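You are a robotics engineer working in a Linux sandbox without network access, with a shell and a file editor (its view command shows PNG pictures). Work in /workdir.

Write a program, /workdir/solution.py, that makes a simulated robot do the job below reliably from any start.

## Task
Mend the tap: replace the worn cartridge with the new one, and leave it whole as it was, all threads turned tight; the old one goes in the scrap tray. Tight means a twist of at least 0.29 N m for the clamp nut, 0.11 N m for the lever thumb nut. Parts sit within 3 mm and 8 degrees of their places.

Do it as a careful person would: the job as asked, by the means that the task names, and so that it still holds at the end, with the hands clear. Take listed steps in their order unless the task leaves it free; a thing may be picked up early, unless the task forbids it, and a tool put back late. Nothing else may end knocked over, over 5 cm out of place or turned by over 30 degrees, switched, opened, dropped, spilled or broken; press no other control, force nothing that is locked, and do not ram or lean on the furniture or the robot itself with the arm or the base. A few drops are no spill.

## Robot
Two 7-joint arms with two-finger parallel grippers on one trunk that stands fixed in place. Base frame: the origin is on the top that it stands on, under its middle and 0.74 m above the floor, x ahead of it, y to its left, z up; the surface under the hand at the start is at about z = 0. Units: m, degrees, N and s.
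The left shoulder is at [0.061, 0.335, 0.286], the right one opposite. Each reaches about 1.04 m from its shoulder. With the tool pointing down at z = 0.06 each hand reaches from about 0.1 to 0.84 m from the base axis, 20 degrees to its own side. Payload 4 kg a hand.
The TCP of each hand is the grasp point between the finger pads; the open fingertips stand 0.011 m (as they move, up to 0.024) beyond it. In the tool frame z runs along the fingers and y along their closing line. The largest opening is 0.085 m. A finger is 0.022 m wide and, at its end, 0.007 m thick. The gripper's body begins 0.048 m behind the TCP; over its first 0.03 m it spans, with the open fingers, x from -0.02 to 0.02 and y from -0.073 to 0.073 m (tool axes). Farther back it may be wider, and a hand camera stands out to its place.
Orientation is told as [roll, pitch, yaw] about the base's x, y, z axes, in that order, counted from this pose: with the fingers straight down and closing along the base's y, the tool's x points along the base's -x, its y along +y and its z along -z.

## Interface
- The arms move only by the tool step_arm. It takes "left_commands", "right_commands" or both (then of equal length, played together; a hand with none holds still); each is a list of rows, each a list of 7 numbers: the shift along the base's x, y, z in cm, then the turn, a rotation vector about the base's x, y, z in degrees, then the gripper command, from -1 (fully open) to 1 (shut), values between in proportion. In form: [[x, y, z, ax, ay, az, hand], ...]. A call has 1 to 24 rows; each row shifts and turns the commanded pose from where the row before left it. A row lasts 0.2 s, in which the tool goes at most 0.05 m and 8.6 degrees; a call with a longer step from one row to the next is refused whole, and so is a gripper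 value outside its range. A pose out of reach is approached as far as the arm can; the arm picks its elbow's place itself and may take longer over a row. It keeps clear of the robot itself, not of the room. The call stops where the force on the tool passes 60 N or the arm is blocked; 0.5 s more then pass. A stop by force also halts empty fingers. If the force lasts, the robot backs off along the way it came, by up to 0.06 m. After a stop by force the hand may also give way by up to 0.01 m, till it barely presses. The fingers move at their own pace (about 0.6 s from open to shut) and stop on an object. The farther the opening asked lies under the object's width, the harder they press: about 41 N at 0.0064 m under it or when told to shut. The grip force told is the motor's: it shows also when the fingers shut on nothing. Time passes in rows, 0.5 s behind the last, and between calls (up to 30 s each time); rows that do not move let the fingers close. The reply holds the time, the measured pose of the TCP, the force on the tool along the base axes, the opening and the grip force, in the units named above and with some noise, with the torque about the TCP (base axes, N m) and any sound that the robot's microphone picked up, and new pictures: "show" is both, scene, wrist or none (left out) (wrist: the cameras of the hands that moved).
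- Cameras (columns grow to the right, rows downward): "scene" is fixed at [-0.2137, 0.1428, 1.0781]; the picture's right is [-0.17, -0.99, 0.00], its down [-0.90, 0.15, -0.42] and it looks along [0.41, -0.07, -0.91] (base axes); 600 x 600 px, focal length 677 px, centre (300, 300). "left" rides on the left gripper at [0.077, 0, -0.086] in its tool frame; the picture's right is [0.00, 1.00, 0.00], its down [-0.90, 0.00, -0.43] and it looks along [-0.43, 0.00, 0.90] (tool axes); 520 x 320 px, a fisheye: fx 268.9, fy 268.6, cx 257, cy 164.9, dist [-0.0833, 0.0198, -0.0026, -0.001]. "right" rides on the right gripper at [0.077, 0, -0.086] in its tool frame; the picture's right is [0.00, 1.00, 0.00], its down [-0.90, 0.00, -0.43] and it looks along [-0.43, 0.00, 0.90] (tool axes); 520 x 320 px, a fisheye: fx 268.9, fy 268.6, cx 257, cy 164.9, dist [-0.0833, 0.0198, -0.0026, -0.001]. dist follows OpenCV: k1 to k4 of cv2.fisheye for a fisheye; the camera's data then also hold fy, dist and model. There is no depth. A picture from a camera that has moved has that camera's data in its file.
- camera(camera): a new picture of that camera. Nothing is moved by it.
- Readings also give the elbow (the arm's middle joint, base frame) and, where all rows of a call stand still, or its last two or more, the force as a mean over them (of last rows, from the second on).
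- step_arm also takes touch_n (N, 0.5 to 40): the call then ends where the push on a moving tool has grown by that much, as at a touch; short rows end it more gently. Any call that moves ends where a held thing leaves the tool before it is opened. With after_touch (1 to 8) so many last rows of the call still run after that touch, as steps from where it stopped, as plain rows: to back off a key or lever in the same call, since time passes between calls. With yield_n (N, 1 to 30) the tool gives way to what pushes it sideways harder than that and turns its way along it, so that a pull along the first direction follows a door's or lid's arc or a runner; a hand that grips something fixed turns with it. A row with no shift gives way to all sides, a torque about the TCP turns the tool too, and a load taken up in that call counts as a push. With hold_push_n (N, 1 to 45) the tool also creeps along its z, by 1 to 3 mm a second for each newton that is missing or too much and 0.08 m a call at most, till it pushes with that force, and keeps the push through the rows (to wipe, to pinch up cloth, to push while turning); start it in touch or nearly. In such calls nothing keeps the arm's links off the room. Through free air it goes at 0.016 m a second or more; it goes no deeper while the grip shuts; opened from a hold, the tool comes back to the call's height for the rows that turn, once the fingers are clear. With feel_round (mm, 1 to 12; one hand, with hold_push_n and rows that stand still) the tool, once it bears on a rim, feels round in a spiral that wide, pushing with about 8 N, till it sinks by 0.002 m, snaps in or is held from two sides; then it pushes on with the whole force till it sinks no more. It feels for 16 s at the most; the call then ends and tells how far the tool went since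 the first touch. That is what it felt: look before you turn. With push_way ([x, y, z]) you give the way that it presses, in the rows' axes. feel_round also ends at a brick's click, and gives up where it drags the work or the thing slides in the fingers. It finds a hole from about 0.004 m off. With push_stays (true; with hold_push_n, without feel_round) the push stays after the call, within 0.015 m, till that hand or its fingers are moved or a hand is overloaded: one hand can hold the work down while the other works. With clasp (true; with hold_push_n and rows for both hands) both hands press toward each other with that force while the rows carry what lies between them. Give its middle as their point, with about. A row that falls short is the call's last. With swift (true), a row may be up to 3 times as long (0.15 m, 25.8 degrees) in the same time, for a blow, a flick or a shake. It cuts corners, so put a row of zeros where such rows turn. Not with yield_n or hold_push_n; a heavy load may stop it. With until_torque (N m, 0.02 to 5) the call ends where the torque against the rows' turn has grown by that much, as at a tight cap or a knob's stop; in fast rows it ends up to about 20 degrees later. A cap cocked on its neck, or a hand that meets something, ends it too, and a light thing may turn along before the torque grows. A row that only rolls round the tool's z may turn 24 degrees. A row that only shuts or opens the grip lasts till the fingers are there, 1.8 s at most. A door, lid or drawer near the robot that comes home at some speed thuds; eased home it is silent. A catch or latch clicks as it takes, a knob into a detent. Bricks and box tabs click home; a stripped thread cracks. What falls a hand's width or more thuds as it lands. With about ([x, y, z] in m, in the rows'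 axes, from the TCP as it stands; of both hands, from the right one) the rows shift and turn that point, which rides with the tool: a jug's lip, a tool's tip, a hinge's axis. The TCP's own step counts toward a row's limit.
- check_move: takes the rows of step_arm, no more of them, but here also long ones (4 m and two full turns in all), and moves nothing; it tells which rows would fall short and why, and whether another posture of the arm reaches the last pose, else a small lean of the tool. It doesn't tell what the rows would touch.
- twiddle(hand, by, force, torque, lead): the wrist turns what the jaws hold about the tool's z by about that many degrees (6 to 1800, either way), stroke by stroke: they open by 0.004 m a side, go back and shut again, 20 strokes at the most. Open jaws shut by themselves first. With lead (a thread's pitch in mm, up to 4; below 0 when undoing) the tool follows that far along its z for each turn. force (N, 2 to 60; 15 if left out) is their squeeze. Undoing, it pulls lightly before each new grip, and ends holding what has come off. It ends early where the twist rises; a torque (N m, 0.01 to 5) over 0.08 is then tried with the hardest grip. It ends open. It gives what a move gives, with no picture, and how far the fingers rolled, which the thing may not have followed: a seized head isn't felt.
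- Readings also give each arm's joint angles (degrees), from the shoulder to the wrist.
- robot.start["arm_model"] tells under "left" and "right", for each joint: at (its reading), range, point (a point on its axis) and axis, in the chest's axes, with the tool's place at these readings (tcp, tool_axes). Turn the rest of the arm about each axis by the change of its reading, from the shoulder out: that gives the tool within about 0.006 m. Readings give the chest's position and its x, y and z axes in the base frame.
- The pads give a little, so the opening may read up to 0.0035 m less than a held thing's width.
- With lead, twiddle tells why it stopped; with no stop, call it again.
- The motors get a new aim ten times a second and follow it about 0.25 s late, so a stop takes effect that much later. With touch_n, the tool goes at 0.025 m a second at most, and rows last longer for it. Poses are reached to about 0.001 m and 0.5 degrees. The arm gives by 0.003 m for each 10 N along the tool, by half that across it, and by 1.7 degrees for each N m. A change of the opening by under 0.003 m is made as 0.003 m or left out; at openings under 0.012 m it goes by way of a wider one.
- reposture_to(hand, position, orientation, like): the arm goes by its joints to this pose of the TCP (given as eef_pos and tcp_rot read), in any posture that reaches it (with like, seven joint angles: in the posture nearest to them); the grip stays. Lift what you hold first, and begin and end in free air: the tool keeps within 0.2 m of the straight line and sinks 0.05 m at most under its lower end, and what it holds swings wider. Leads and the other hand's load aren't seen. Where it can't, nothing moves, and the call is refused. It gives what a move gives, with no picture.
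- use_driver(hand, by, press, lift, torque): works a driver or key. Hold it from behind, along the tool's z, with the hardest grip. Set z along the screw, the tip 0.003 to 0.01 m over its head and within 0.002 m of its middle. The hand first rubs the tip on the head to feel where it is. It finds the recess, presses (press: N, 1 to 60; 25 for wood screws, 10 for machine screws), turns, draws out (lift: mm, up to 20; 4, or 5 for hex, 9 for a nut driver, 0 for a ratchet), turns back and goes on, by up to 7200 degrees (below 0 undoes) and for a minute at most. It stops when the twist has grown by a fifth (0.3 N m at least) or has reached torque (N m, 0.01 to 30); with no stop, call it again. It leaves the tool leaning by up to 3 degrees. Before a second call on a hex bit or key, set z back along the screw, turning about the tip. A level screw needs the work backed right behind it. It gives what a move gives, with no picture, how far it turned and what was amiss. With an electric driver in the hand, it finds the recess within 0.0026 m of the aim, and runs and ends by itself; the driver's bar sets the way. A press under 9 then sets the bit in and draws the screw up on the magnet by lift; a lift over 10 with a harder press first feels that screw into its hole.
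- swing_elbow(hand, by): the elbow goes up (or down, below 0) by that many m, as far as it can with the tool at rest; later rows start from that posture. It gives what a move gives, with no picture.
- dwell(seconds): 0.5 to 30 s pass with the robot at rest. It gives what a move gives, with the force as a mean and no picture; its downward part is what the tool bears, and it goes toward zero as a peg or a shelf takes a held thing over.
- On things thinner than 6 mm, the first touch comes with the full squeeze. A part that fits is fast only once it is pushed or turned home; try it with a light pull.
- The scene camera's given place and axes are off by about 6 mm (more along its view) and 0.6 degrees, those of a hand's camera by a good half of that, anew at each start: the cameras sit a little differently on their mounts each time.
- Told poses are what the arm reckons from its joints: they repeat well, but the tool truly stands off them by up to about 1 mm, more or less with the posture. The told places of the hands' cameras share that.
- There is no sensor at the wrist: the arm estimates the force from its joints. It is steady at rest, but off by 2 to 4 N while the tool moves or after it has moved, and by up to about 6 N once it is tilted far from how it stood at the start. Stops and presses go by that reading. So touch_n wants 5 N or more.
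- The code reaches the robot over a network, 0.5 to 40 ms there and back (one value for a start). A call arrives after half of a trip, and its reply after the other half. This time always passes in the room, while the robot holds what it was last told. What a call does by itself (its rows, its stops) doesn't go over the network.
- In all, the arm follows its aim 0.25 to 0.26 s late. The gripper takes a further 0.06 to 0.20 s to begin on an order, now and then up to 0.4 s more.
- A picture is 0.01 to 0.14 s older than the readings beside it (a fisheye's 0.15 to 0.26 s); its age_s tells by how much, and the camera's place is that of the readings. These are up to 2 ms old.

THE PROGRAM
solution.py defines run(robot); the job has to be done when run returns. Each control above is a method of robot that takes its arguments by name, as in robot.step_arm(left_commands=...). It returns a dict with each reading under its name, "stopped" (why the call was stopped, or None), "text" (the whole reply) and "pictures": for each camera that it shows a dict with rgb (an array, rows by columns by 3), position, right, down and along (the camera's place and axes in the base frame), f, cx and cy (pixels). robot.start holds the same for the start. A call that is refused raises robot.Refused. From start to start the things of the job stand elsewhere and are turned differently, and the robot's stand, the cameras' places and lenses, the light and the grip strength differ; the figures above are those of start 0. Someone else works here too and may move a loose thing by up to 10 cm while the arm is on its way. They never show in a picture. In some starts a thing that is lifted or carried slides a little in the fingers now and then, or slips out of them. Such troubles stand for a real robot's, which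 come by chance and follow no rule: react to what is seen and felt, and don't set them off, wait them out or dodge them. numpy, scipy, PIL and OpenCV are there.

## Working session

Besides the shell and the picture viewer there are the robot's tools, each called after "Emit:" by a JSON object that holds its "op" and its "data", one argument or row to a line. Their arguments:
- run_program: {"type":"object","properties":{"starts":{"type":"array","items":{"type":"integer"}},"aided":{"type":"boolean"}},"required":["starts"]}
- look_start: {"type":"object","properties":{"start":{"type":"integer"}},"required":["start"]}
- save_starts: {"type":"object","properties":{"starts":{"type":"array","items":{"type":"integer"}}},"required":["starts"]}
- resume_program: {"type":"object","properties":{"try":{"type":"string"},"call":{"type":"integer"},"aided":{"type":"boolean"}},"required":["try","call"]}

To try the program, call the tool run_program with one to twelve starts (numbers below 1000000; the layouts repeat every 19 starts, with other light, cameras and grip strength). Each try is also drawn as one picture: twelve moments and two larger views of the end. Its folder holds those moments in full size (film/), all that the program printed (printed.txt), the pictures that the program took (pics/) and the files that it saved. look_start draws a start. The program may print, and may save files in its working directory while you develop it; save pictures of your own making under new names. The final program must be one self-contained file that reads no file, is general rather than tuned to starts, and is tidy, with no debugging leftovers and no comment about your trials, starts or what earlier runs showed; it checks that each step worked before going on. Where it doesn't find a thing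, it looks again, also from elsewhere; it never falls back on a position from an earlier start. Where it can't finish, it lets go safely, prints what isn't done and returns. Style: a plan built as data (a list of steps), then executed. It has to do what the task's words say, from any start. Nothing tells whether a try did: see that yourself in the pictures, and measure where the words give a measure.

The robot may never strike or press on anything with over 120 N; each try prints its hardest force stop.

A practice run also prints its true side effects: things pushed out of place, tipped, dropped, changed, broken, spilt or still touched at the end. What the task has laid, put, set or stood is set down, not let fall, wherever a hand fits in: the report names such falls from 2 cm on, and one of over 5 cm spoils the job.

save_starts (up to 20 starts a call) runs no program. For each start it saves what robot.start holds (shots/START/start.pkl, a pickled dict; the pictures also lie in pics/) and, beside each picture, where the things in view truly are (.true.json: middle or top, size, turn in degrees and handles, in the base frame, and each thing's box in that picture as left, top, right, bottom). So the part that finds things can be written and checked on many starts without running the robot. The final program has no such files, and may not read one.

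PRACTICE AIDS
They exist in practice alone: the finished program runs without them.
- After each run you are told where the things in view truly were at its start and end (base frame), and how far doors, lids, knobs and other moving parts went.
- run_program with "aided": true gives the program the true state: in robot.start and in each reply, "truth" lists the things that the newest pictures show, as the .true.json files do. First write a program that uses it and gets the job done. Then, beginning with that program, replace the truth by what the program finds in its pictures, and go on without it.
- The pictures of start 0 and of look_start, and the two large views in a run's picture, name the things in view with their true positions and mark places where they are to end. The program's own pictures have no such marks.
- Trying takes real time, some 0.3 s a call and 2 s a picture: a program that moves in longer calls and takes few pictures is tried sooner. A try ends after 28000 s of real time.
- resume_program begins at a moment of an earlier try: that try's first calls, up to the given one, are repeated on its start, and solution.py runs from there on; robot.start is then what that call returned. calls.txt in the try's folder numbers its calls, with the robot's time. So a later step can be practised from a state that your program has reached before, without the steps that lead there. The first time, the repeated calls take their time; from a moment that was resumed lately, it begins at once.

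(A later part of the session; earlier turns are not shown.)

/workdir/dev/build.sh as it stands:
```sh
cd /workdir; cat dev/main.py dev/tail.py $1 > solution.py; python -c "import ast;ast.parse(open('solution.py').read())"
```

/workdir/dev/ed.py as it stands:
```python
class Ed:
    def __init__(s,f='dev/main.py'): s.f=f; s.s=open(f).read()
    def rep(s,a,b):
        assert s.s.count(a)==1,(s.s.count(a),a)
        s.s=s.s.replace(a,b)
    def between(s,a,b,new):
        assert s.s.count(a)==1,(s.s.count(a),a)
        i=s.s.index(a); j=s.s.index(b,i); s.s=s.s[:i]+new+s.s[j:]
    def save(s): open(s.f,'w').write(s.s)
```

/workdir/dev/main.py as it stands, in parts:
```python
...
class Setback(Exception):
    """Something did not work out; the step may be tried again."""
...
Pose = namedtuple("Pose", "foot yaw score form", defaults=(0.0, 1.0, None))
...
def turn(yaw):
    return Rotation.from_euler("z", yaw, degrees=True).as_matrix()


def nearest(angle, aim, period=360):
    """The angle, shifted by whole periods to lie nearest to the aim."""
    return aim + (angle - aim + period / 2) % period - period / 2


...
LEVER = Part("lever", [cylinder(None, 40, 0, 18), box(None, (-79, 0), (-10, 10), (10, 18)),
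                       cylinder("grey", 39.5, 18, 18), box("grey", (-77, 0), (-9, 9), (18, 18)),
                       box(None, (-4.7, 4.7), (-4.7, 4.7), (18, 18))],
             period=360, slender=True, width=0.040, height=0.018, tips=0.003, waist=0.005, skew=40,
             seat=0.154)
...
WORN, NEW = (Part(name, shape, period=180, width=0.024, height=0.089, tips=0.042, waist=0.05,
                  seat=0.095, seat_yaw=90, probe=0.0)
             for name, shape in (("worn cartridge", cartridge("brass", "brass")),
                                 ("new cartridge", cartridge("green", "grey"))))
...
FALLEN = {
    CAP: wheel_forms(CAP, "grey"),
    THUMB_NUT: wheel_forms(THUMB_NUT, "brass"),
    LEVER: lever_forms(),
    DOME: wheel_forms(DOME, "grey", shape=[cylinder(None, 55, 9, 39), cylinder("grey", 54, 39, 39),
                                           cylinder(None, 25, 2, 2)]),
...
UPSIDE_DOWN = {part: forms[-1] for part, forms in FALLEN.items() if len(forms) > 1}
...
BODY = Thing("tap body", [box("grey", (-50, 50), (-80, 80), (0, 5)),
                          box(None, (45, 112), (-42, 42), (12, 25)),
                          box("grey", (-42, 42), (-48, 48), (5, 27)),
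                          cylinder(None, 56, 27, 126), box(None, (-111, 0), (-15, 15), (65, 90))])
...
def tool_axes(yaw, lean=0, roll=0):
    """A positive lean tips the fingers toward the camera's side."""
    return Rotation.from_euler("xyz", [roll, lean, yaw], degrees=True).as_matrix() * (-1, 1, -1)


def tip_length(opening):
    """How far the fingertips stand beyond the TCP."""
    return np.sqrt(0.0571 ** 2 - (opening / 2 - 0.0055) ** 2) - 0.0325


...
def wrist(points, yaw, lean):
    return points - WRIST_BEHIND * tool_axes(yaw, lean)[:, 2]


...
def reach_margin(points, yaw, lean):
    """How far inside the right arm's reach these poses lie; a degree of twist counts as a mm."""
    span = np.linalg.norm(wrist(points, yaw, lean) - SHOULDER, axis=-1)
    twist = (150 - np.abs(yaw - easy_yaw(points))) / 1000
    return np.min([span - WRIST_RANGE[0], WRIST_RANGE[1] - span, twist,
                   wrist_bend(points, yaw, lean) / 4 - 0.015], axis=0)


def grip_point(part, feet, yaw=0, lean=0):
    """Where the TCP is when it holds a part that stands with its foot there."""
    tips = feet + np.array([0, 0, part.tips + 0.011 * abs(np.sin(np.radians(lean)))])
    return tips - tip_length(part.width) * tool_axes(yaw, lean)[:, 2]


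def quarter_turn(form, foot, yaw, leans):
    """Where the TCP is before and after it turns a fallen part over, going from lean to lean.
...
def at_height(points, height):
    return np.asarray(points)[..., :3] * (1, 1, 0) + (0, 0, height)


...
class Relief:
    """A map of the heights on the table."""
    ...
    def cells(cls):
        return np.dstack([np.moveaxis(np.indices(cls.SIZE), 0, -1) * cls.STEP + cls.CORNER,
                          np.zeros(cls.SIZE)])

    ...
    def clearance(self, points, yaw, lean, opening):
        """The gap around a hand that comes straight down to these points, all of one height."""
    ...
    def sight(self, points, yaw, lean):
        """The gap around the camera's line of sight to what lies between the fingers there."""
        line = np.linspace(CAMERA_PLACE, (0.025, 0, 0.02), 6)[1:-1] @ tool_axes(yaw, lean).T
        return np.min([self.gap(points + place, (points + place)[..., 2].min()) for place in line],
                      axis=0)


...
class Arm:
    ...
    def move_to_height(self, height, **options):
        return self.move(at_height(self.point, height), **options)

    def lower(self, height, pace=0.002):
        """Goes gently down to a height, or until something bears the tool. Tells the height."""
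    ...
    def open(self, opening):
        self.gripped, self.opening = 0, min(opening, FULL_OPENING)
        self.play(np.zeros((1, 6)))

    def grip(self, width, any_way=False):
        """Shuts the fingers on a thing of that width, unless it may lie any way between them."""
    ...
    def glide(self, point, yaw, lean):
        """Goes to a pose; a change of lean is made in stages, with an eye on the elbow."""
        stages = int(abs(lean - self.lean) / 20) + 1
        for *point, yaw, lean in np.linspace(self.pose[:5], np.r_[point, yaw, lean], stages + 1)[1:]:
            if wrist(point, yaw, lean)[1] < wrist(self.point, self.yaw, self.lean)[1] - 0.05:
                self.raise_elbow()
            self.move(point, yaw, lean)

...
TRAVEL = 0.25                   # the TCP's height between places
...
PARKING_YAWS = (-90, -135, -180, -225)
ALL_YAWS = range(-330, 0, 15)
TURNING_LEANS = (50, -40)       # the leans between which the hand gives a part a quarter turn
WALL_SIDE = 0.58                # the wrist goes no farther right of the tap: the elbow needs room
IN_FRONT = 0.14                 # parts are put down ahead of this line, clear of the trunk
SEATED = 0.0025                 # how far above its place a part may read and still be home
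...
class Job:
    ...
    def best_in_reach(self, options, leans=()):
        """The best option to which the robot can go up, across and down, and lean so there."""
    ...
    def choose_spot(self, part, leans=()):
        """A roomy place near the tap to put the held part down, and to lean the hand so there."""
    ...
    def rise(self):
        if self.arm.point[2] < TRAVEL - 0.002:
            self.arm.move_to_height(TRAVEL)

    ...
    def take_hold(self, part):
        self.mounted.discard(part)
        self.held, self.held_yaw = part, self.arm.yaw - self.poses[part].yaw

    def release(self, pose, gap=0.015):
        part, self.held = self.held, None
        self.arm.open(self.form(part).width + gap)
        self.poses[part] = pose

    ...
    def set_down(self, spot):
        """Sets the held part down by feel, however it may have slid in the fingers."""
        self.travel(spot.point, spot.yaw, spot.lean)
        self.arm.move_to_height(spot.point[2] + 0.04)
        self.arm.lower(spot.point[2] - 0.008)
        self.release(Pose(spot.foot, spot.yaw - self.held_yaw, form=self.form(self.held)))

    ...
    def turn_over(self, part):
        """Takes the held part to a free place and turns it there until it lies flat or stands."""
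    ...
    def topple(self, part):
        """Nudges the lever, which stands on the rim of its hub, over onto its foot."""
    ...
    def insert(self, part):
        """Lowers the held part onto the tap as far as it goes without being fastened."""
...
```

View /workdir/dev/a.png

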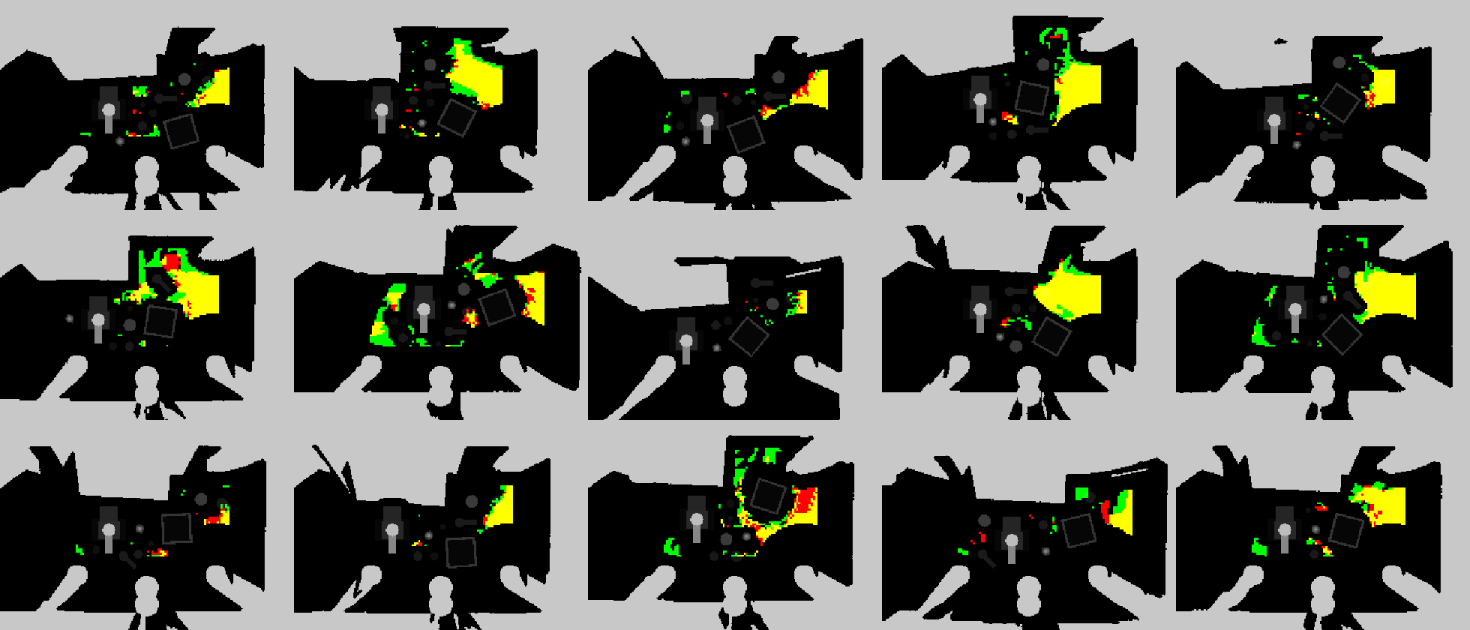

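```bash
cd /workdir && cat > dev/e4.py <<'E'
import sys; sys.path.insert(0,'dev')
from ed import Ed
e=Ed()
e.between('def quarter_turn(form, foot, yaw, leans):','def at_height(','''def quarter_turn(form, leans):
    """Where the TCP is, from a fallen part's foot, before and after it turns the part over.

    The hand is at yaw 0 and goes from the one lean to the other. The pads sit as deep on the part
    as the table lets them at either end of the turn.
    """
    before, after = (tool_axes(0, lean) for lean in leans)
    sin, cos = np.abs(before[2, [0, 2]])
    depth, half_pad = 0.006, 0.011
    floor = form.tips if form is UPSIDE_DOWN[LEVER] else 0.0015
    up = max(floor + depth * cos + half_pad * sin - form.waist, 0)
    back = max(depth * sin + half_pad * cos - form.after.waist - 0.002, -0.003)
    offset = (depth - tip_length(form.width)) * before[:, 2] + (np.sign(leans[0]) * back, 0, up)
    return offset + (0, 0, form.waist), after @ before.T @ offset + (0, 0, form.after.waist)


''')
e.between('    def reach(self, points, yaw, lean, up_to=TRAVEL):','    def best_in_reach(','''    def reach(self, points, yaw, lean):
        """The reach to spare at these points and above them."""
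        aside = self.poses[BODY].foot[1] - wrist(points, yaw, lean)[..., 1]
        return np.min([reach_margin(points, yaw, lean), WALL_SIDE - aside,
                       reach_margin(at_height(points, TRAVEL), yaw, lean)], axis=0)

    def margin(self, relief, part, feet, yaw, lean):
        """The room for the hand, and the reach to spare, when it holds a part at these places."""
        points = grip_point(part, feet, yaw, lean)
        room = np.minimum(relief.clearance(points, yaw, lean, part.width + 0.02),
                          relief.sight(points, yaw, lean) + 0.004)
        return room, self.reach(points, yaw, lean)

''')
e.rep('''    def best_in_reach(self, options, leans=()):
        """The best option to which the robot can go up, across and down, and lean so there."""''','''    def best_in_reach(self, options):
        """The best option to which the robot can go up, across and down."""''')
e.rep('''            way = [np.r_[at_height(best.point, TRAVEL), best.yaw, best.lean, 0]]
            way += [np.r_[best.point, best.yaw, lean, 0] for lean in (best.lean, *leans)]
''','''            way = [np.r_[point, best.yaw, best.lean, 0]
                   for point in (at_height(best.point, TRAVEL), best.point)]
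''')
e.between('    def choose_spot(self, part, leans=()):','            outline = [corner for solid','''    def choose_spot(self, part, lean, next_lean=0):
        """A roomy place near the tap to put the held part down at a lean and to take it again."""
        form, relief, options = self.form(part), self.relief(without=part), []
        leans = {0, round(lean), next_lean}
        feet = Relief.cells()[::2, ::2]
        feet = feet[feet[..., 0] > IN_FRONT]
        for yaw in ALL_YAWS if np.ptp([*leans]) > 3 else PARKING_YAWS:
            room, reach = np.min([self.margin(relief, form, feet, yaw, each) for each in leans], 0)
''')
e.rep('spot = self.best_in_reach(options, leans)','spot = self.best_in_reach(options)')
e.rep('self.set_down(self.choose_spot(self.held))','self.set_down(self.choose_spot(self.held, self.arm.lean))')
e.between('    def turn_over(self, part):','    def topple(self, part):','''    def turn_over(self, part):
        """Turns the held part, a quarter at a time, until it lies flat or stands."""
        while self.form(part).after:
            if not self.held:
                self.regrip(part, grip_point(self.form(part), self.poses[part].foot), 0)
            if self.form(part).after is LEVER:
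                self.set_down(self.choose_spot(part, self.arm.lean))
                self.topple(part)
            else:
                self.tumble(part)
        self.rise()

    def regrip(self, part, point, lean):
        """Takes a new grip on the part that lies between the open fingers."""
        arm = self.arm
        arm.move_to_height(arm.point[2] + 0.005)
        arm.glide(point + (0, 0, 0.005), arm.yaw, lean)
        if arm.lower(point[2]) > point[2] + SEATED:
            raise Setback(f"the fingers do not get around the {part.name}")
        arm.grip(self.form(part).width)
        self.take_hold(part)

    def tumble(self, part):
        """Gives the held part a quarter turn: grips it at one lean and sets it down at another."""
        form = self.form(part)
        stem_ahead = part in (WORN, NEW) and abs(nearest(self.held_yaw, 0)) > 90
        leans = TURNING_LEANS[::-1] if stem_ahead else TURNING_LEANS
        start, end = quarter_turn(form, leans)
        spot = self.choose_spot(part, self.arm.lean, leans[0])
        self.set_down(spot)
        self.regrip(part, spot.foot + turn(spot.yaw) @ start, leans[0])
        self.poses[part] = Pose(spot.foot, spot.yaw + 90 * (part is LEVER), form=form.after)
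        self.take_hold(part)
        spot = self.choose_spot(part, leans[1])
        self.set_down(spot._replace(point=spot.foot + turn(spot.yaw) @ end))

''')
e.rep('''    def release(self, pose, gap=0.015):
        part, self.held = self.held, None
        self.arm.open(self.form(part).width + gap)''','''    def release(self, pose):
        part, self.held = self.held, None
        self.arm.open(self.form(part).width + 0.015)''')
e.save()
E
cp dev/main.py dev/main_v4.py; python dev/e4.py && python - <<'E'
import sys; sys.path.insert(0,'dev')
import main as M, main_v4 as O, numpy as np
for p,q in ((M.CAP,O.CAP),(M.DOME,O.DOME),(M.NEW,O.NEW),(M.LEVER,O.LEVER)):
    for f,g in zip(M.FALLEN[p],O.FALLEN[q]):
        for leans in ((50,-40),(-40,50)):
            a=M.quarter_turn(f,leans); b=O.quarter_turn(g,np.zeros(3),30,leans)
            print(p.name,np.abs(M.turn(30)@a[0]-b[0]).max()<1e-9,np.abs(M.turn(30)@a[1]-b[1]).max()<1e-9,end=' ')
E
```

```text
cap True True cap True True cap True True cap True True dome True True dome True True dome True True dome True True new cartridge True True new cartridge True True lever True True lever True True lever True True lever True True lever True True lever True True 
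```

```bash
cd /workdir && cat > dev/e5.py <<'E'
import sys; sys.path.insert(0,'dev')
from ed import Ed
e=Ed()
e.between('        while self.form(part).after:\n            if not self.held:','    def regrip(','''        if self.form(part).after is LEVER:
            self.set_down(self.choose_spot(part, self.arm.lean))
        else:
            self.tumble(part)
        if part is LEVER:
            self.topple(part)
        elif self.form(part).after:
            self.regrip(part, grip_point(self.form(part), self.poses[part].foot), 0)
            self.tumble(part)
        self.rise()

''')
e.rep('''        stem_ahead = part in (WORN, NEW) and abs(nearest(self.held_yaw, 0)) > 90
        leans = TURNING_LEANS[::-1] if stem_ahead else TURNING_LEANS
''','''        held_yaw = nearest(self.held_yaw, 0)
        leans = TURNING_LEANS[::-1] if part in (WORN, NEW) and abs(held_yaw) > 90 else TURNING_LEANS
''')
e.rep('''        self.poses[part] = Pose(spot.foot, spot.yaw + 90 * (part is LEVER), form=form.after)
''','''        self.poses[part] = (Pose(spot.foot, spot.yaw + 90, form=FALLEN[LEVER][int(held_yaw > 0)])
                            if part is LEVER else Pose(spot.foot, spot.yaw, form=form.after))
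''')
e.rep('self.arm.open(self.form(part).width + 0.015)','self.arm.open(max(self.form(part).width, self.arm.gripped) + 0.015)')
e.save()
E
python dev/e5.py && bash dev/build.sh dev/x3.py && python -c "import solution" && rm -f log.txt
```

```text
(no output)
```

Emit:
{"op": "run_program", "data": {
  "starts": [100,101,102,103,104,105,106,107,108,109,110,111],
  "aided": true
}}

```text
start 100: the program ran to its end; ended at 1251 s after 763 calls; force stops 0; side effects: none; picture: runs/034_start100/film.png
truly, at the start (base frame, m): new cartridge middle [0.219, 0.17, 0.044], turned 166.0 degrees; tap lever middle [0.295, 0.23, 0.163], turned -90.0 degrees; tap dome middle [0.325, 0.23, 0.131], turned -90.0 degrees; lever cap middle [0.325, 0.23, 0.181], turned -90.0 degrees; scrap tray top [0.331, -0.015, 0.004], turned 78.0 degrees; leaflet middle [0.561, 0.286, 0.133], turned -80.0 degrees; scrap tray middle [0.331, -0.015, 0.018], turned 78.0 degrees
truly, at the end (base frame, m): new cartridge middle [0.325, 0.231, 0.139], turned -91.0 degrees; tap lever middle [0.295, 0.23, 0.163], turned -89.0 degrees; tap dome middle [0.325, 0.23, 0.131], turned -91.0 degrees; lever cap middle [0.325, 0.23, 0.181], turned -90.0 degrees; worn cartridge middle [0.331, -0.014, 0.048], turned -102.0 degrees; scrap tray top [0.331, -0.015, 0.004], turned 78.0 degrees; scrap tray middle [0.331, -0.015, 0.018], turned 78.0 degrees
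The tap is mended and the worn cartridge is in the scrap tray.
t 1251 calls 763 elbow -0.33 4 setbacks

start 101: the program ran to its end; ended at 2189 s after 1411 calls; force stops 0; side effects: wr cartridge old was dropped, not set down; picture: runs/034_start101/film.png
truly, at the start (base frame, m): new cartridge middle [0.109, 0.124, 0.044], turned -61.0 degrees; tap lever middle [0.195, 0.23, 0.163], turned -90.0 degrees; tap dome middle [0.225, 0.23, 0.131], turned -90.0 degrees; lever cap middle [0.225, 0.23, 0.181], turned -90.0 degrees; scrap tray top [0.308, -0.084, 0.004], turned -125.0 degrees; leaflet middle [0.48, 0.265, 0.133], turned -86.0 degrees; scrap tray middle [0.308, -0.084, 0.018], turned -125.0 degrees
truly, at the end (base frame, m): new cartridge middle [0.109, 0.124, 0.044], turned -61.0 degrees; heat stop ring middle [0.501, -0.099, 0.005], turned -127.0 degrees; tap lever middle [0.149, -0.022, 0.009], turned 0.0 degrees; clamp nut middle [0.441, -0.171, 0.008], turned -44.0 degrees; tap dome middle [0.421, 0.006, 0.019], turned -122.0 degrees; lever thumb nut middle [0.304, 0.095, 0.006], turned -25.0 degrees; lever cap middle [0.207, 0.073, 0.009], turned -86.0 degrees; worn cartridge middle [0.249, 0.063, 0.018], turned -153.0 degrees; scrap tray top [0.308, -0.084, 0.004], turned -125.0 degrees; scrap tray middle [0.308, -0.084, 0.018], turned -125.0 degrees; leaflet middle [0.48, 0.265, 0.133], turned -86.0 degrees
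Stopped: the worn cartridge could not be picked up.
Not done: put the worn cartridge in the scrap tray; fit the new cartridge; fit the clamp nut; fit the stop ring; fit the dome; fit the lever; straighten the lever; fit the thumb nut; fit the cap; take the hand away.
t 2189 calls 1411 elbow -0.32 9 setbacks

start 102: the program ran to its end; ended at 781 s after 448 calls; force stops 0; side effects: none; picture: runs/034_start102/film.png
truly, at the start (base frame, m): new cartridge middle [0.281, 0.367, 0.044], turned -147.0 degrees; tap lever middle [0.245, 0.23, 0.163], turned -90.0 degrees; tap dome middle [0.275, 0.23, 0.131], turned -90.0 degrees; lever cap middle [0.275, 0.23, 0.181], turned -90.0 degrees; scrap tray top [0.267, -0.066, 0.004], turned -9.0 degrees; leaflet middle [0.56, 0.299, 0.133], turned -90.0 degrees; scrap tray middle [0.267, -0.066, 0.018], turned -9.0 degrees
truly, at the end (base frame, m): new cartridge middle [0.275, 0.231, 0.139], turned -91.0 degrees; tap lever middle [0.149, 0.1, 0.009], turned 0.0 degrees; tap dome middle [0.275, 0.23, 0.133], turned -82.0 degrees; lever thumb nut middle [0.219, 0.081, 0.006], turned -31.0 degrees; lever cap middle [0.357, 0.067, 0.009], turned -86.0 degrees; worn cartridge middle [0.27, -0.067, 0.048], turned -99.0 degrees; scrap tray top [0.267, -0.066, 0.004], turned -9.0 degrees; scrap tray middle [0.267, -0.066, 0.018], turned -9.0 degrees
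Stopped: the dome is out of reach.
Not done: fit the dome; fit the lever; straighten the lever; fit the thumb nut; fit the cap; take the hand away.
t 781 calls 448 elbow -0.33 10 setbacks

start 103: the program ran to its end; ended at 1175 s after 697 calls; force stops 0; side effects: none; picture: runs/034_start103/film.png
truly, at the start (base frame, m): new cartridge middle [0.345, -0.052, 0.044], turned 24.0 degrees; tap lever middle [0.295, 0.08, 0.163], turned -90.0 degrees; tap dome middle [0.325, 0.08, 0.131], turned -90.0 degrees; lever cap middle [0.325, 0.08, 0.181], turned -90.0 degrees; scrap tray top [0.335, -0.269, 0.004], turned -70.0 degrees; leaflet middle [0.592, 0.194, 0.133], turned -91.0 degrees; scrap tray middle [0.335, -0.269, 0.018], turned -70.0 degrees
truly, at the end (base frame, m): new cartridge middle [0.325, 0.08, 0.139], turned 88.0 degrees; tap lever middle [0.295, 0.08, 0.163], turned -90.0 degrees; tap dome middle [0.325, 0.08, 0.131], turned -173.0 degrees; lever cap middle [0.325, 0.08, 0.181], turned 80.0 degrees; worn cartridge middle [0.331, -0.27, 0.048], turned -77.0 degrees; scrap tray top [0.335, -0.269, 0.004], turned -70.0 degrees
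The tap is mended and the worn cartridge is in the scrap tray.
t 1175 calls 697 elbow -0.48 2 setbacks

start 104: the program ran to its end; ended at 1371 s after 726 calls; force stops 0; side effects: none; picture: runs/034_start104/film.png
truly, at the start (base frame, m): new cartridge middle [0.141, 0.085, 0.044], turned 65.0 degrees; tap lever middle [0.145, 0.23, 0.163], turned -90.0 degrees; tap dome middle [0.175, 0.23, 0.131], turned -90.0 degrees; lever cap middle [0.175, 0.23, 0.181], turned -90.0 degrees; scrap tray top [0.195, -0.069, 0.004], turned 141.0 degrees; leaflet middle [0.432, 0.245, 0.133], turned -86.0 degrees; scrap tray middle [0.195, -0.069, 0.018], turned 141.0 degrees
truly, at the end (base frame, m): new cartridge middle [0.175, 0.23, 0.139], turned 91.0 degrees; tap lever middle [-0.001, -0.211, 0.009], turned 9.0 degrees; tap dome middle [0.175, 0.23, 0.131], turned -91.0 degrees; lever thumb nut middle [0.234, 0.113, 0.006], turned -29.0 degrees; lever cap middle [0.274, 0.075, 0.009], turned -112.0 degrees; worn cartridge middle [0.239, -0.124, 0.048], turned 77.0 degrees; scrap tray top [0.239, -0.122, 0.004], turned 137.0 degrees; scrap tray middle [0.239, -0.122, 0.018], turned 137.0 degrees
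Stopped: the lever is out of reach.
Not done: fit the lever; straighten the lever; fit the thumb nut; fit the cap; take the hand away.
t 1371 calls 726 elbow -0.45 12 setbacks

start 105: the program ran to its end; ended at 1781 s after 1049 calls; force stops 0; side effects: wr scrap tipped; wr tap cap on the floor; picture: runs/034_start105/film.png
truly, at the start (base frame, m): new cartridge middle [0.194, 0.137, 0.044], turned -50.0 degrees; tap lever middle [0.295, 0.23, 0.163], turned -90.0 degrees; tap dome middle [0.325, 0.23, 0.131], turned -90.0 degrees; lever cap middle [0.325, 0.23, 0.181], turned -90.0 degrees; scrap tray top [0.196, -0.109, 0.004], turned -120.0 degrees; leaflet middle [0.605, 0.162, 0.133], turned -92.0 degrees
truly, at the end (base frame, m): new cartridge middle [0.325, 0.23, 0.139], turned -87.0 degrees; tap lever middle [0.295, 0.225, 0.163], turned -80.0 degrees; tap dome middle [0.325, 0.23, 0.131], turned -177.0 degrees; lever thumb nut middle [0.325, 0.23, 0.177], turned -115.0 degrees; lever cap middle [-0.355, -0.104, -0.721], turned 157.0 degrees; worn cartridge middle [0.356, 0.443, 0.018], turned 40.0 degrees; scrap tray top [0.391, 0.368, 0.07], turned 82.0 degrees
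Stopped: the cap is out of reach.
Not done: fit the cap; take the hand away.
t 1781 calls 1049 elbow -0.35 20 setbacks

start 106: the program ran to its end; ended at 358 s after 198 calls; force stops 0; side effects: wr tap dome is still touched; picture: runs/034_start106/film.png
truly, at the start (base frame, m): new cartridge middle [0.374, -0.005, 0.044], turned 131.0 degrees; tap lever middle [0.295, 0.13, 0.163], turned -90.0 degrees; tap dome middle [0.325, 0.13, 0.131], turned -90.0 degrees; lever cap middle [0.325, 0.13, 0.181], turned -90.0 degrees; scrap tray top [0.205, -0.092, 0.004], turned 46.0 degrees; scrap tray middle [0.205, -0.092, 0.018], turned 46.0 degrees; leaflet middle [0.587, 0.241, 0.133], turned -95.0 degrees
truly, at the end (base frame, m): new cartridge middle [0.374, -0.005, 0.044], turned 131.0 degrees; heat stop ring middle [0.325, 0.13, 0.14], turned -90.0 degrees; tap lever middle [0.203, -0.276, 0.009], turned -13.0 degrees; clamp nut middle [0.325, 0.13, 0.127], turned -90.0 degrees; tap dome middle [0.325, 0.13, 0.223], turned -88.0 degrees; lever thumb nut middle [0.15, 0.045, 0.006], turned -16.0 degrees; lever cap middle [0.201, 0.22, 0.009], turned -90.0 degrees; worn cartridge middle [0.325, 0.13, 0.139], turned -90.0 degrees; scrap tray top [0.186, -0.093, 0.004], turned 33.0 degrees; leaflet middle [0.587, 0.241, 0.133], turned -95.0 degrees; scrap tray middle [0.186, -0.093, 0.018], turned 33.0 degrees
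Stopped: the fingers did not close on the part.
Not done: take off the stop ring; take off the clamp nut; put the worn cartridge in the scrap tray; fit the new cartridge; fit the clamp nut; fit the stop ring; fit the dome; fit the lever; straighten the lever; fit the thumb nut; fit the cap; take the hand away.
t 358 calls 198 elbow -0.44 11 setbacks

start 107: the program ran to its end; ended at 1199 s after 736 calls; force stops 0; side effects: none; picture: runs/034_start107/film.png
truly, at the start (base frame, m): new cartridge middle [0.28, 0.033, 0.044], turned 16.0 degrees; tap lever middle [0.245, 0.18, 0.163], turned -90.0 degrees; tap dome middle [0.275, 0.18, 0.131], turned -90.0 degrees; lever cap middle [0.275, 0.18, 0.181], turned -90.0 degrees; scrap tray top [0.282, -0.142, 0.004], turned -87.0 degrees; leaflet middle [0.524, 0.102, 0.133], turned -93.0 degrees; scrap tray middle [0.282, -0.142, 0.018], turned -87.0 degrees
truly, at the end (base frame, m): new cartridge middle [0.276, 0.18, 0.139], turned -91.0 degrees; tap lever middle [0.245, 0.181, 0.163], turned -90.0 degrees; tap dome middle [0.275, 0.18, 0.131], turned -176.0 degrees; lever cap middle [0.275, 0.18, 0.181], turned -90.0 degrees; worn cartridge middle [0.283, -0.141, 0.048], turned -81.0 degrees; scrap tray top [0.281, -0.143, 0.004], turned -87.0 degrees; leaflet middle [0.524, 0.102, 0.133], turned -93.0 degrees; scrap tray middle [0.281, -0.143, 0.018], turned -87.0 degrees
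The tap is mended and the worn cartridge is in the scrap tray.
t 1199 calls 736 elbow -0.33 3 setbacks

start 108: the program ran to its end; ended at 1972 s after 1233 calls; force stops 0; side effects: none; picture: runs/034_start108/film.png
truly, at the start (base frame, m): new cartridge middle [0.249, 0.056, 0.044], turned 171.0 degrees; tap lever middle [0.245, 0.23, 0.163], turned -90.0 degrees; tap dome middle [0.275, 0.23, 0.131], turned -90.0 degrees; lever cap middle [0.275, 0.23, 0.181], turned -90.0 degrees; scrap tray top [0.168, -0.097, 0.004], turned -86.0 degrees; leaflet middle [0.496, 0.186, 0.133], turned -93.0 degrees; scrap tray middle [0.168, -0.097, 0.018], turned -86.0 degrees
truly, at the end (base frame, m): new cartridge middle [0.211, 0.184, 0.018], turned 170.0 degrees; heat stop ring middle [0.15, 0.03, 0.005], turned -90.0 degrees; tap lever middle [0.336, 0.042, 0.009], turned 25.0 degrees; clamp nut middle [0.39, -0.139, 0.008], turned -50.0 degrees; tap dome middle [0.31, -0.06, 0.019], turned -90.0 degrees; lever thumb nut middle [0.3, 0.1, 0.006], turned 99.0 degrees; lever cap middle [0.149, 0.11, 0.009], turned -97.0 degrees; worn cartridge middle [0.17, -0.096, 0.048], turned -86.0 degrees; scrap tray top [0.168, -0.096, 0.004], turned -86.0 degrees; leaflet middle [0.496, 0.186, 0.133], turned -93.0 degrees; scrap tray middle [0.168, -0.096, 0.018], turned -86.0 degrees
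Stopped: the new cartridge could not be picked up.
Not done: fit the new cartridge; fit the clamp nut; fit the stop ring; fit the dome; fit the lever; straighten the lever; fit the thumb nut; fit the cap; take the hand away.
t 1972 calls 1233 elbow -0.35 9 setbacks

start 109: the program ran to its end; ended at 1207 s after 721 calls; force stops 0; side effects: none; picture: runs/034_start109/film.png
truly, at the start (base frame, m): new cartridge middle [0.244, -0.057, 0.044], turned -70.0 degrees; tap lever middle [0.295, 0.18, 0.163], turned -90.0 degrees; tap dome middle [0.325, 0.18, 0.131], turned -90.0 degrees; lever cap middle [0.325, 0.18, 0.181], turned -90.0 degrees; scrap tray top [0.435, -0.159, 0.004], turned -108.0 degrees; leaflet middle [0.587, 0.263, 0.133], turned -93.0 degrees; scrap tray middle [0.435, -0.159, 0.018], turned -108.0 degrees
truly, at the end (base frame, m): new cartridge middle [0.325, 0.18, 0.139], turned -89.0 degrees; tap lever middle [0.295, 0.18, 0.163], turned -89.0 degrees; tap dome middle [0.325, 0.18, 0.131], turned -90.0 degrees; lever cap middle [0.325, 0.18, 0.181], turned -90.0 degrees; worn cartridge middle [0.434, -0.156, 0.048], turned -96.0 degrees; scrap tray top [0.435, -0.159, 0.004], turned -108.0 degrees
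The tap is mended and the worn cartridge is in the scrap tray.
t 1207 calls 721 elbow -0.34 4 setbacks

start 110: the program ran to its end; ended at 1248 s after 783 calls; force stops 0; side effects: none; picture: runs/034_start110/film.png
truly, at the start (base frame, m): new cartridge middle [0.174, -0.082, 0.044], turned -130.0 degrees; tap lever middle [0.195, 0.08, 0.163], turned -90.0 degrees; tap dome middle [0.225, 0.08, 0.131], turned -90.0 degrees; lever cap middle [0.225, 0.08, 0.181], turned -90.0 degrees; scrap tray top [0.271, -0.239, 0.004], turned -76.0 degrees; leaflet middle [0.505, 0.034, 0.133], turned -92.0 degrees; scrap tray middle [0.271, -0.239, 0.018], turned -76.0 degrees
truly, at the end (base frame, m): new cartridge middle [0.225, 0.081, 0.139], turned -89.0 degrees; tap lever middle [0.195, 0.08, 0.163], turned -90.0 degrees; tap dome middle [0.225, 0.08, 0.131], turned -95.0 degrees; lever cap middle [0.225, 0.08, 0.181], turned -90.0 degrees; worn cartridge middle [0.279, -0.213, 0.048], turned -86.0 degrees; scrap tray top [0.271, -0.239, 0.004], turned -76.0 degrees; leaflet middle [0.505, 0.034, 0.133], turned -92.0 degrees
The tap is mended and the worn cartridge is in the scrap tray.
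t 1248 calls 783 elbow -0.38 5 setbacks

start 111: the program ran to its end; ended at 1255 s after 669 calls; force stops 0; side effects: none; picture: runs/034_start111/film.png
truly, at the start (base frame, m): new cartridge middle [0.278, 0.033, 0.044], turned -134.0 degrees; tap lever middle [0.245, 0.18, 0.163], turned -90.0 degrees; tap dome middle [0.275, 0.18, 0.131], turned -90.0 degrees; lever cap middle [0.275, 0.18, 0.181], turned -90.0 degrees; scrap tray top [0.272, -0.113, 0.004], turned -105.0 degrees; leaflet middle [0.559, 0.122, 0.133], turned -92.0 degrees; scrap tray middle [0.272, -0.113, 0.018], turned -105.0 degrees
truly, at the end (base frame, m): new cartridge middle [0.275, 0.181, 0.139], turned -92.0 degrees; tap lever middle [0.245, 0.18, 0.163], turned -90.0 degrees; tap dome middle [0.275, 0.18, 0.131], turned -96.0 degrees; lever cap middle [0.275, 0.18, 0.181], turned -90.0 degrees; worn cartridge middle [0.27, -0.113, 0.048], turned -104.0 degrees; scrap tray top [0.272, -0.113, 0.004], turned -105.0 degrees; leaflet middle [0.559, 0.122, 0.133], turned -92.0 degrees; scrap tray middle [0.272, -0.113, 0.018], turned -105.0 degrees
The tap is mended and the worn cartridge is in the scrap tray.
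t 1255 calls 669 elbow -0.35 4 setbacks
```

```bash
cd /workdir && python dev/sum.py 'runs/034_*'
```

```text
== 034_start100 The tap is mended and the worn cartridge is in the scrap tray. | t 1251 calls 763 elbow -0
   off thumb nut : DROP105 Lup.74/0 Xup.82/0
   fit new cartridge : Lup.62/0 Xup.71/0 DROP253 Lside.68/90e6 Xside.71/90e6 tumb Lup.67/0 Xup.71/0
   fit clamp nut : Lup.57/0 DROP353 Lup.58/0 Xup.89/0
   fit thumb nut : Lup.70/0 Lup.71/0 Xup.82/0 Lup.72/0 Xup.84/0 Lup.71/0 Xup.83/0 Lup.73/0 Xup.83/0 Lup.72/0 Xup.83/0 Lup.72/0 Xup.83/0 park Lup.83/0 [thumb nut could not be picked up] Lup.84/0 Xup.92/0
== 034_start101 Stopped: the worn cartridge could not be picked up. | Not done: put the worn cartridge in 
   off dome : DROP132 Lup.76/0 Xup.80/0
   put worn cartridge : DROP223 Lside.53/90 Xside.66/90e6 Lside.65/90e7 Xside.68/90e6 Lside.65/90e7 Xside.68/90e6 Lside.67/90e6 Xside.69/90e7 Lside.67/90e7 Xside.68/90e6 Lside.68/90e7 Xside.69/90e6 Lside.68/90e6 Xside.69/90e6 Lside.67/90e7 Xside.69/90e7 Lside.67/90e6 Xside.68/90e6 [worn cartridge could not be picked] Lside.66/90e7 Xside.68/90e6 Lside.66/90e6 Xside.68/90e7 Lside.67/90e6 Xside.68/90e6 Lside.67/90e7 Xside.68/90e6 Lside.67/90e6
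== 034_start102 Stopped: the dome is out of reach. | Not done: fit the dome; fit the lever; straighten the
   off dome : DROP132 Lup.50/0 Xup.71/0
   off stop ring : DROP148 park park
   fit dome : Lup.51/0 DROP432 Lside.47/0e490 [dome is out of reach] Lside.46/0e486 [dome is out of reach] Lside.46/0e492 [dome is out of reach] Lside.51/0e490 [dome is out of reach] Lside.49/0e490 [dome is out of reach] Lside.47/0e489 [dome is out of reach] Lside.50/0e489 [dome is out of reach]
== 034_start103 The tap is mended and the worn cartridge is in the scrap tray. | t 1175 calls 697 elbow -0
   off cap : park DROP22 Lup.71/180 Xinv.76/180
   fit dome : Lup.78/0 DROP383 Lup.68/0 park Lup.76/0 Xup.72/0
   fit cap : Lup.62/180 Xinv.75/180 tumb Lup.81/0 Xup.77/0
== 034_start104 Stopped: the lever is out of reach. | Not done: fit the lever; straighten the lever; fit t
   off thumb nut : DROP105 Lup.85/0 Xup.90/0
   off lever : DROP124 Lup.72/0 Xup.83/0
   put worn cartridge : DROP232 Lside.66/90e8 Xside.61/90e8 Lside.65/90e8 Xside.61/90e7 tumb Lside.47/90e8 Xside.64/90e7 Lside.46/90 Xside.56/90 tumb Lup.60/0 Xup.48/0
   fit new cartridge : Lside.54/90e10 Xside.71/90e6 tumb Lup.66/0 Xup.72/0
   fit stop ring : Lup.83/0 DROP573 Lup.74/0 Xup.84/0
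   fit lever : Lup.74/0 Xup.83/0 [lever is out of reach] Lup.72/0 Xup.84/0 [lever is out of reach] Lup.72/0 Xup.84/0 [lever is out of reach] Lup.73/0 Xup.83/0 [lever is out of reach] Lup.73/0 Xup.84/0 [lever is out of reach] Lup.72/0e6 Xup.83/0 [lever is out of reach] Lup.73/0 Xup.83/0 [lever is out of reach] Lup.70/0 Xup.84/0 [lever is out of reach]
== 034_start105 Stopped: the cap is out of reach. | Not done: fit the cap; take the hand away. | t 1781 ca
   off thumb nut : park DROP106 Lup.80/0 Xup.90/0
   off lever : DROP125 Lup.61/0 Xup.78/0
   off dome : DROP142 Lside.49/146e11 Lside.45/146e533
   off stop ring : DROP162 Lup.71/180 Xup.72/180
   fit dome : Lside.45/146e11 Xside.45/146e14 tumb [fingers did not close on part] Linv.72/146e228 Xinv.72/146e228 tumb Lup.78/0 Xup.72/0
   fit lever : Lup.68/0 DROP577 Lup.66/0 Xup.79/0
   fit thumb nut : Lup.81/0 DROP630 Lside.78/90 Xside.84/90 tumb Lup.58/90e71 Xinv.90/90e72 tumb [part slipped in fingers] Lside.54/0 Xup.90/0 Lup.58/0 Xup.91/0 [fingers did not close on part] [fingers do not get around thumb nu] [fingers do not get around thumb nu] [fingers do not get around thumb nu] park Lup.83/0 Xup.84/0
   fit cap : Lup.86/0 DROP913 Lside.45/90e241 [cap is out of reach] [fingers did not close on part] [fingers did not close on part] [fingers did not close on part] [fingers did not close on part] [fingers did not close on part] Lside.45/90e610 Lside.46/90e226 [cap is out of reach]
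== 034_start106 Stopped: the fingers did not close on the part. | Not done: take off the stop ring; take o
   off thumb nut : park DROP106 Lup.84/180 Xinv.90/180
   off lever : DROP125 Linv.75/0 Xup.82/0
   off dome : DROP140 Lside.55/0e390
   off stop ring : [fingers did not close on part] [fingers did not close on part] [fingers did not close on part] [fingers did not close on part] [fingers did not close on part] [fingers did not close on part] [fingers did not close on part] [fingers did not close on part]
== 034_start107 The tap is mended and the worn cartridge is in the scrap tray. | t 1199 calls 736 elbow -0
   off clamp nut : DROP212 Lside.46/124 Xside.52/124e7
   fit new cartridge : Lup.49/0 Xup.67/0 [new cartridge does not go down to ] park Lup.60/0 Xup.75/0
   fit clamp nut : Lup.84/180 Xinv.89/180 tumb Lup.88/0 Xup.91/0
   fit dome : Lup.80/0 DROP530 Lup.79/0 Xup.77/0
== 034_start108 Stopped: the new cartridge could not be picked up. | Not done: fit the new cartridge; fit 
   off lever : DROP126 Lup.79/0 Xup.84/0
   fit new cartridge : Lup.63/0 Xup.71/0 [part slipped in fingers] Lside.62/90e8 Xside.64/90e7 Lside.57/90e8 Xside.64/90e6 Lside.56/90e8 Xside.65/90e6 Lside.57/90e8 Xside.63/90e6 Lside.58/90e8 Xside.65/90e7 Lside.57/90e8 Xside.65/90e7 Lside.57/90e8 Xside.64/90e7 Lside.57/90e8 Xside.64/90e7 [new cartridge could not be picked ] Lside.58/90e8 Xside.65/90e6 Lside.58/90e8 Xside.65/90e6 Lside.57/90e8 Xside.65/90e7 Lside.57/90e8 Xside.63/90e7 Lsi
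== 034_start109 The tap is mended and the worn cartridge is in the scrap tray. | t 1207 calls 721 elbow -0
   off lever : park DROP120 Lup.79/0 Xup.82/0
   off stop ring : [part slipped in fingers] Lup.81/0 Xup.82/0
   fit new cartridge : Lup.67/0 Xup.77/0 [new cartridge does not go down to ] park Lup.63/0 Xup.78/0
   fit lever : Lup.83/0 DROP489 Lside.74/90e30 Xside.73/90e31 topp Lup.81/0 Xup.86/0
== 034_start110 The tap is mended and the worn cartridge is in the scrap tray. | t 1248 calls 783 elbow -0
   off thumb nut : park DROP107 Lup.83/0 Xup.86/0
   off stop ring : DROP153 Lup.75/170 Xup.84/170
   fit clamp nut : Lup.87/0 DROP292 Lup.86/0 Xup.90/0
   fit thumb nut : Lup.83/0 DROP482 park park [part slipped in fingers] Lup.69/0e43 Xinv.84/0e42 tumb Lup.84/0 Xup.90/0
== 034_start111 The tap is mended and the worn cartridge is in the scrap tray. | t 1255 calls 669 elbow -0
   off lever : DROP116 park park
   off dome : DROP149 park park
   off stop ring : park DROP188 Lup.81/0 Xup.82/0
   off clamp nut : [part slipped in fingers] park park
```

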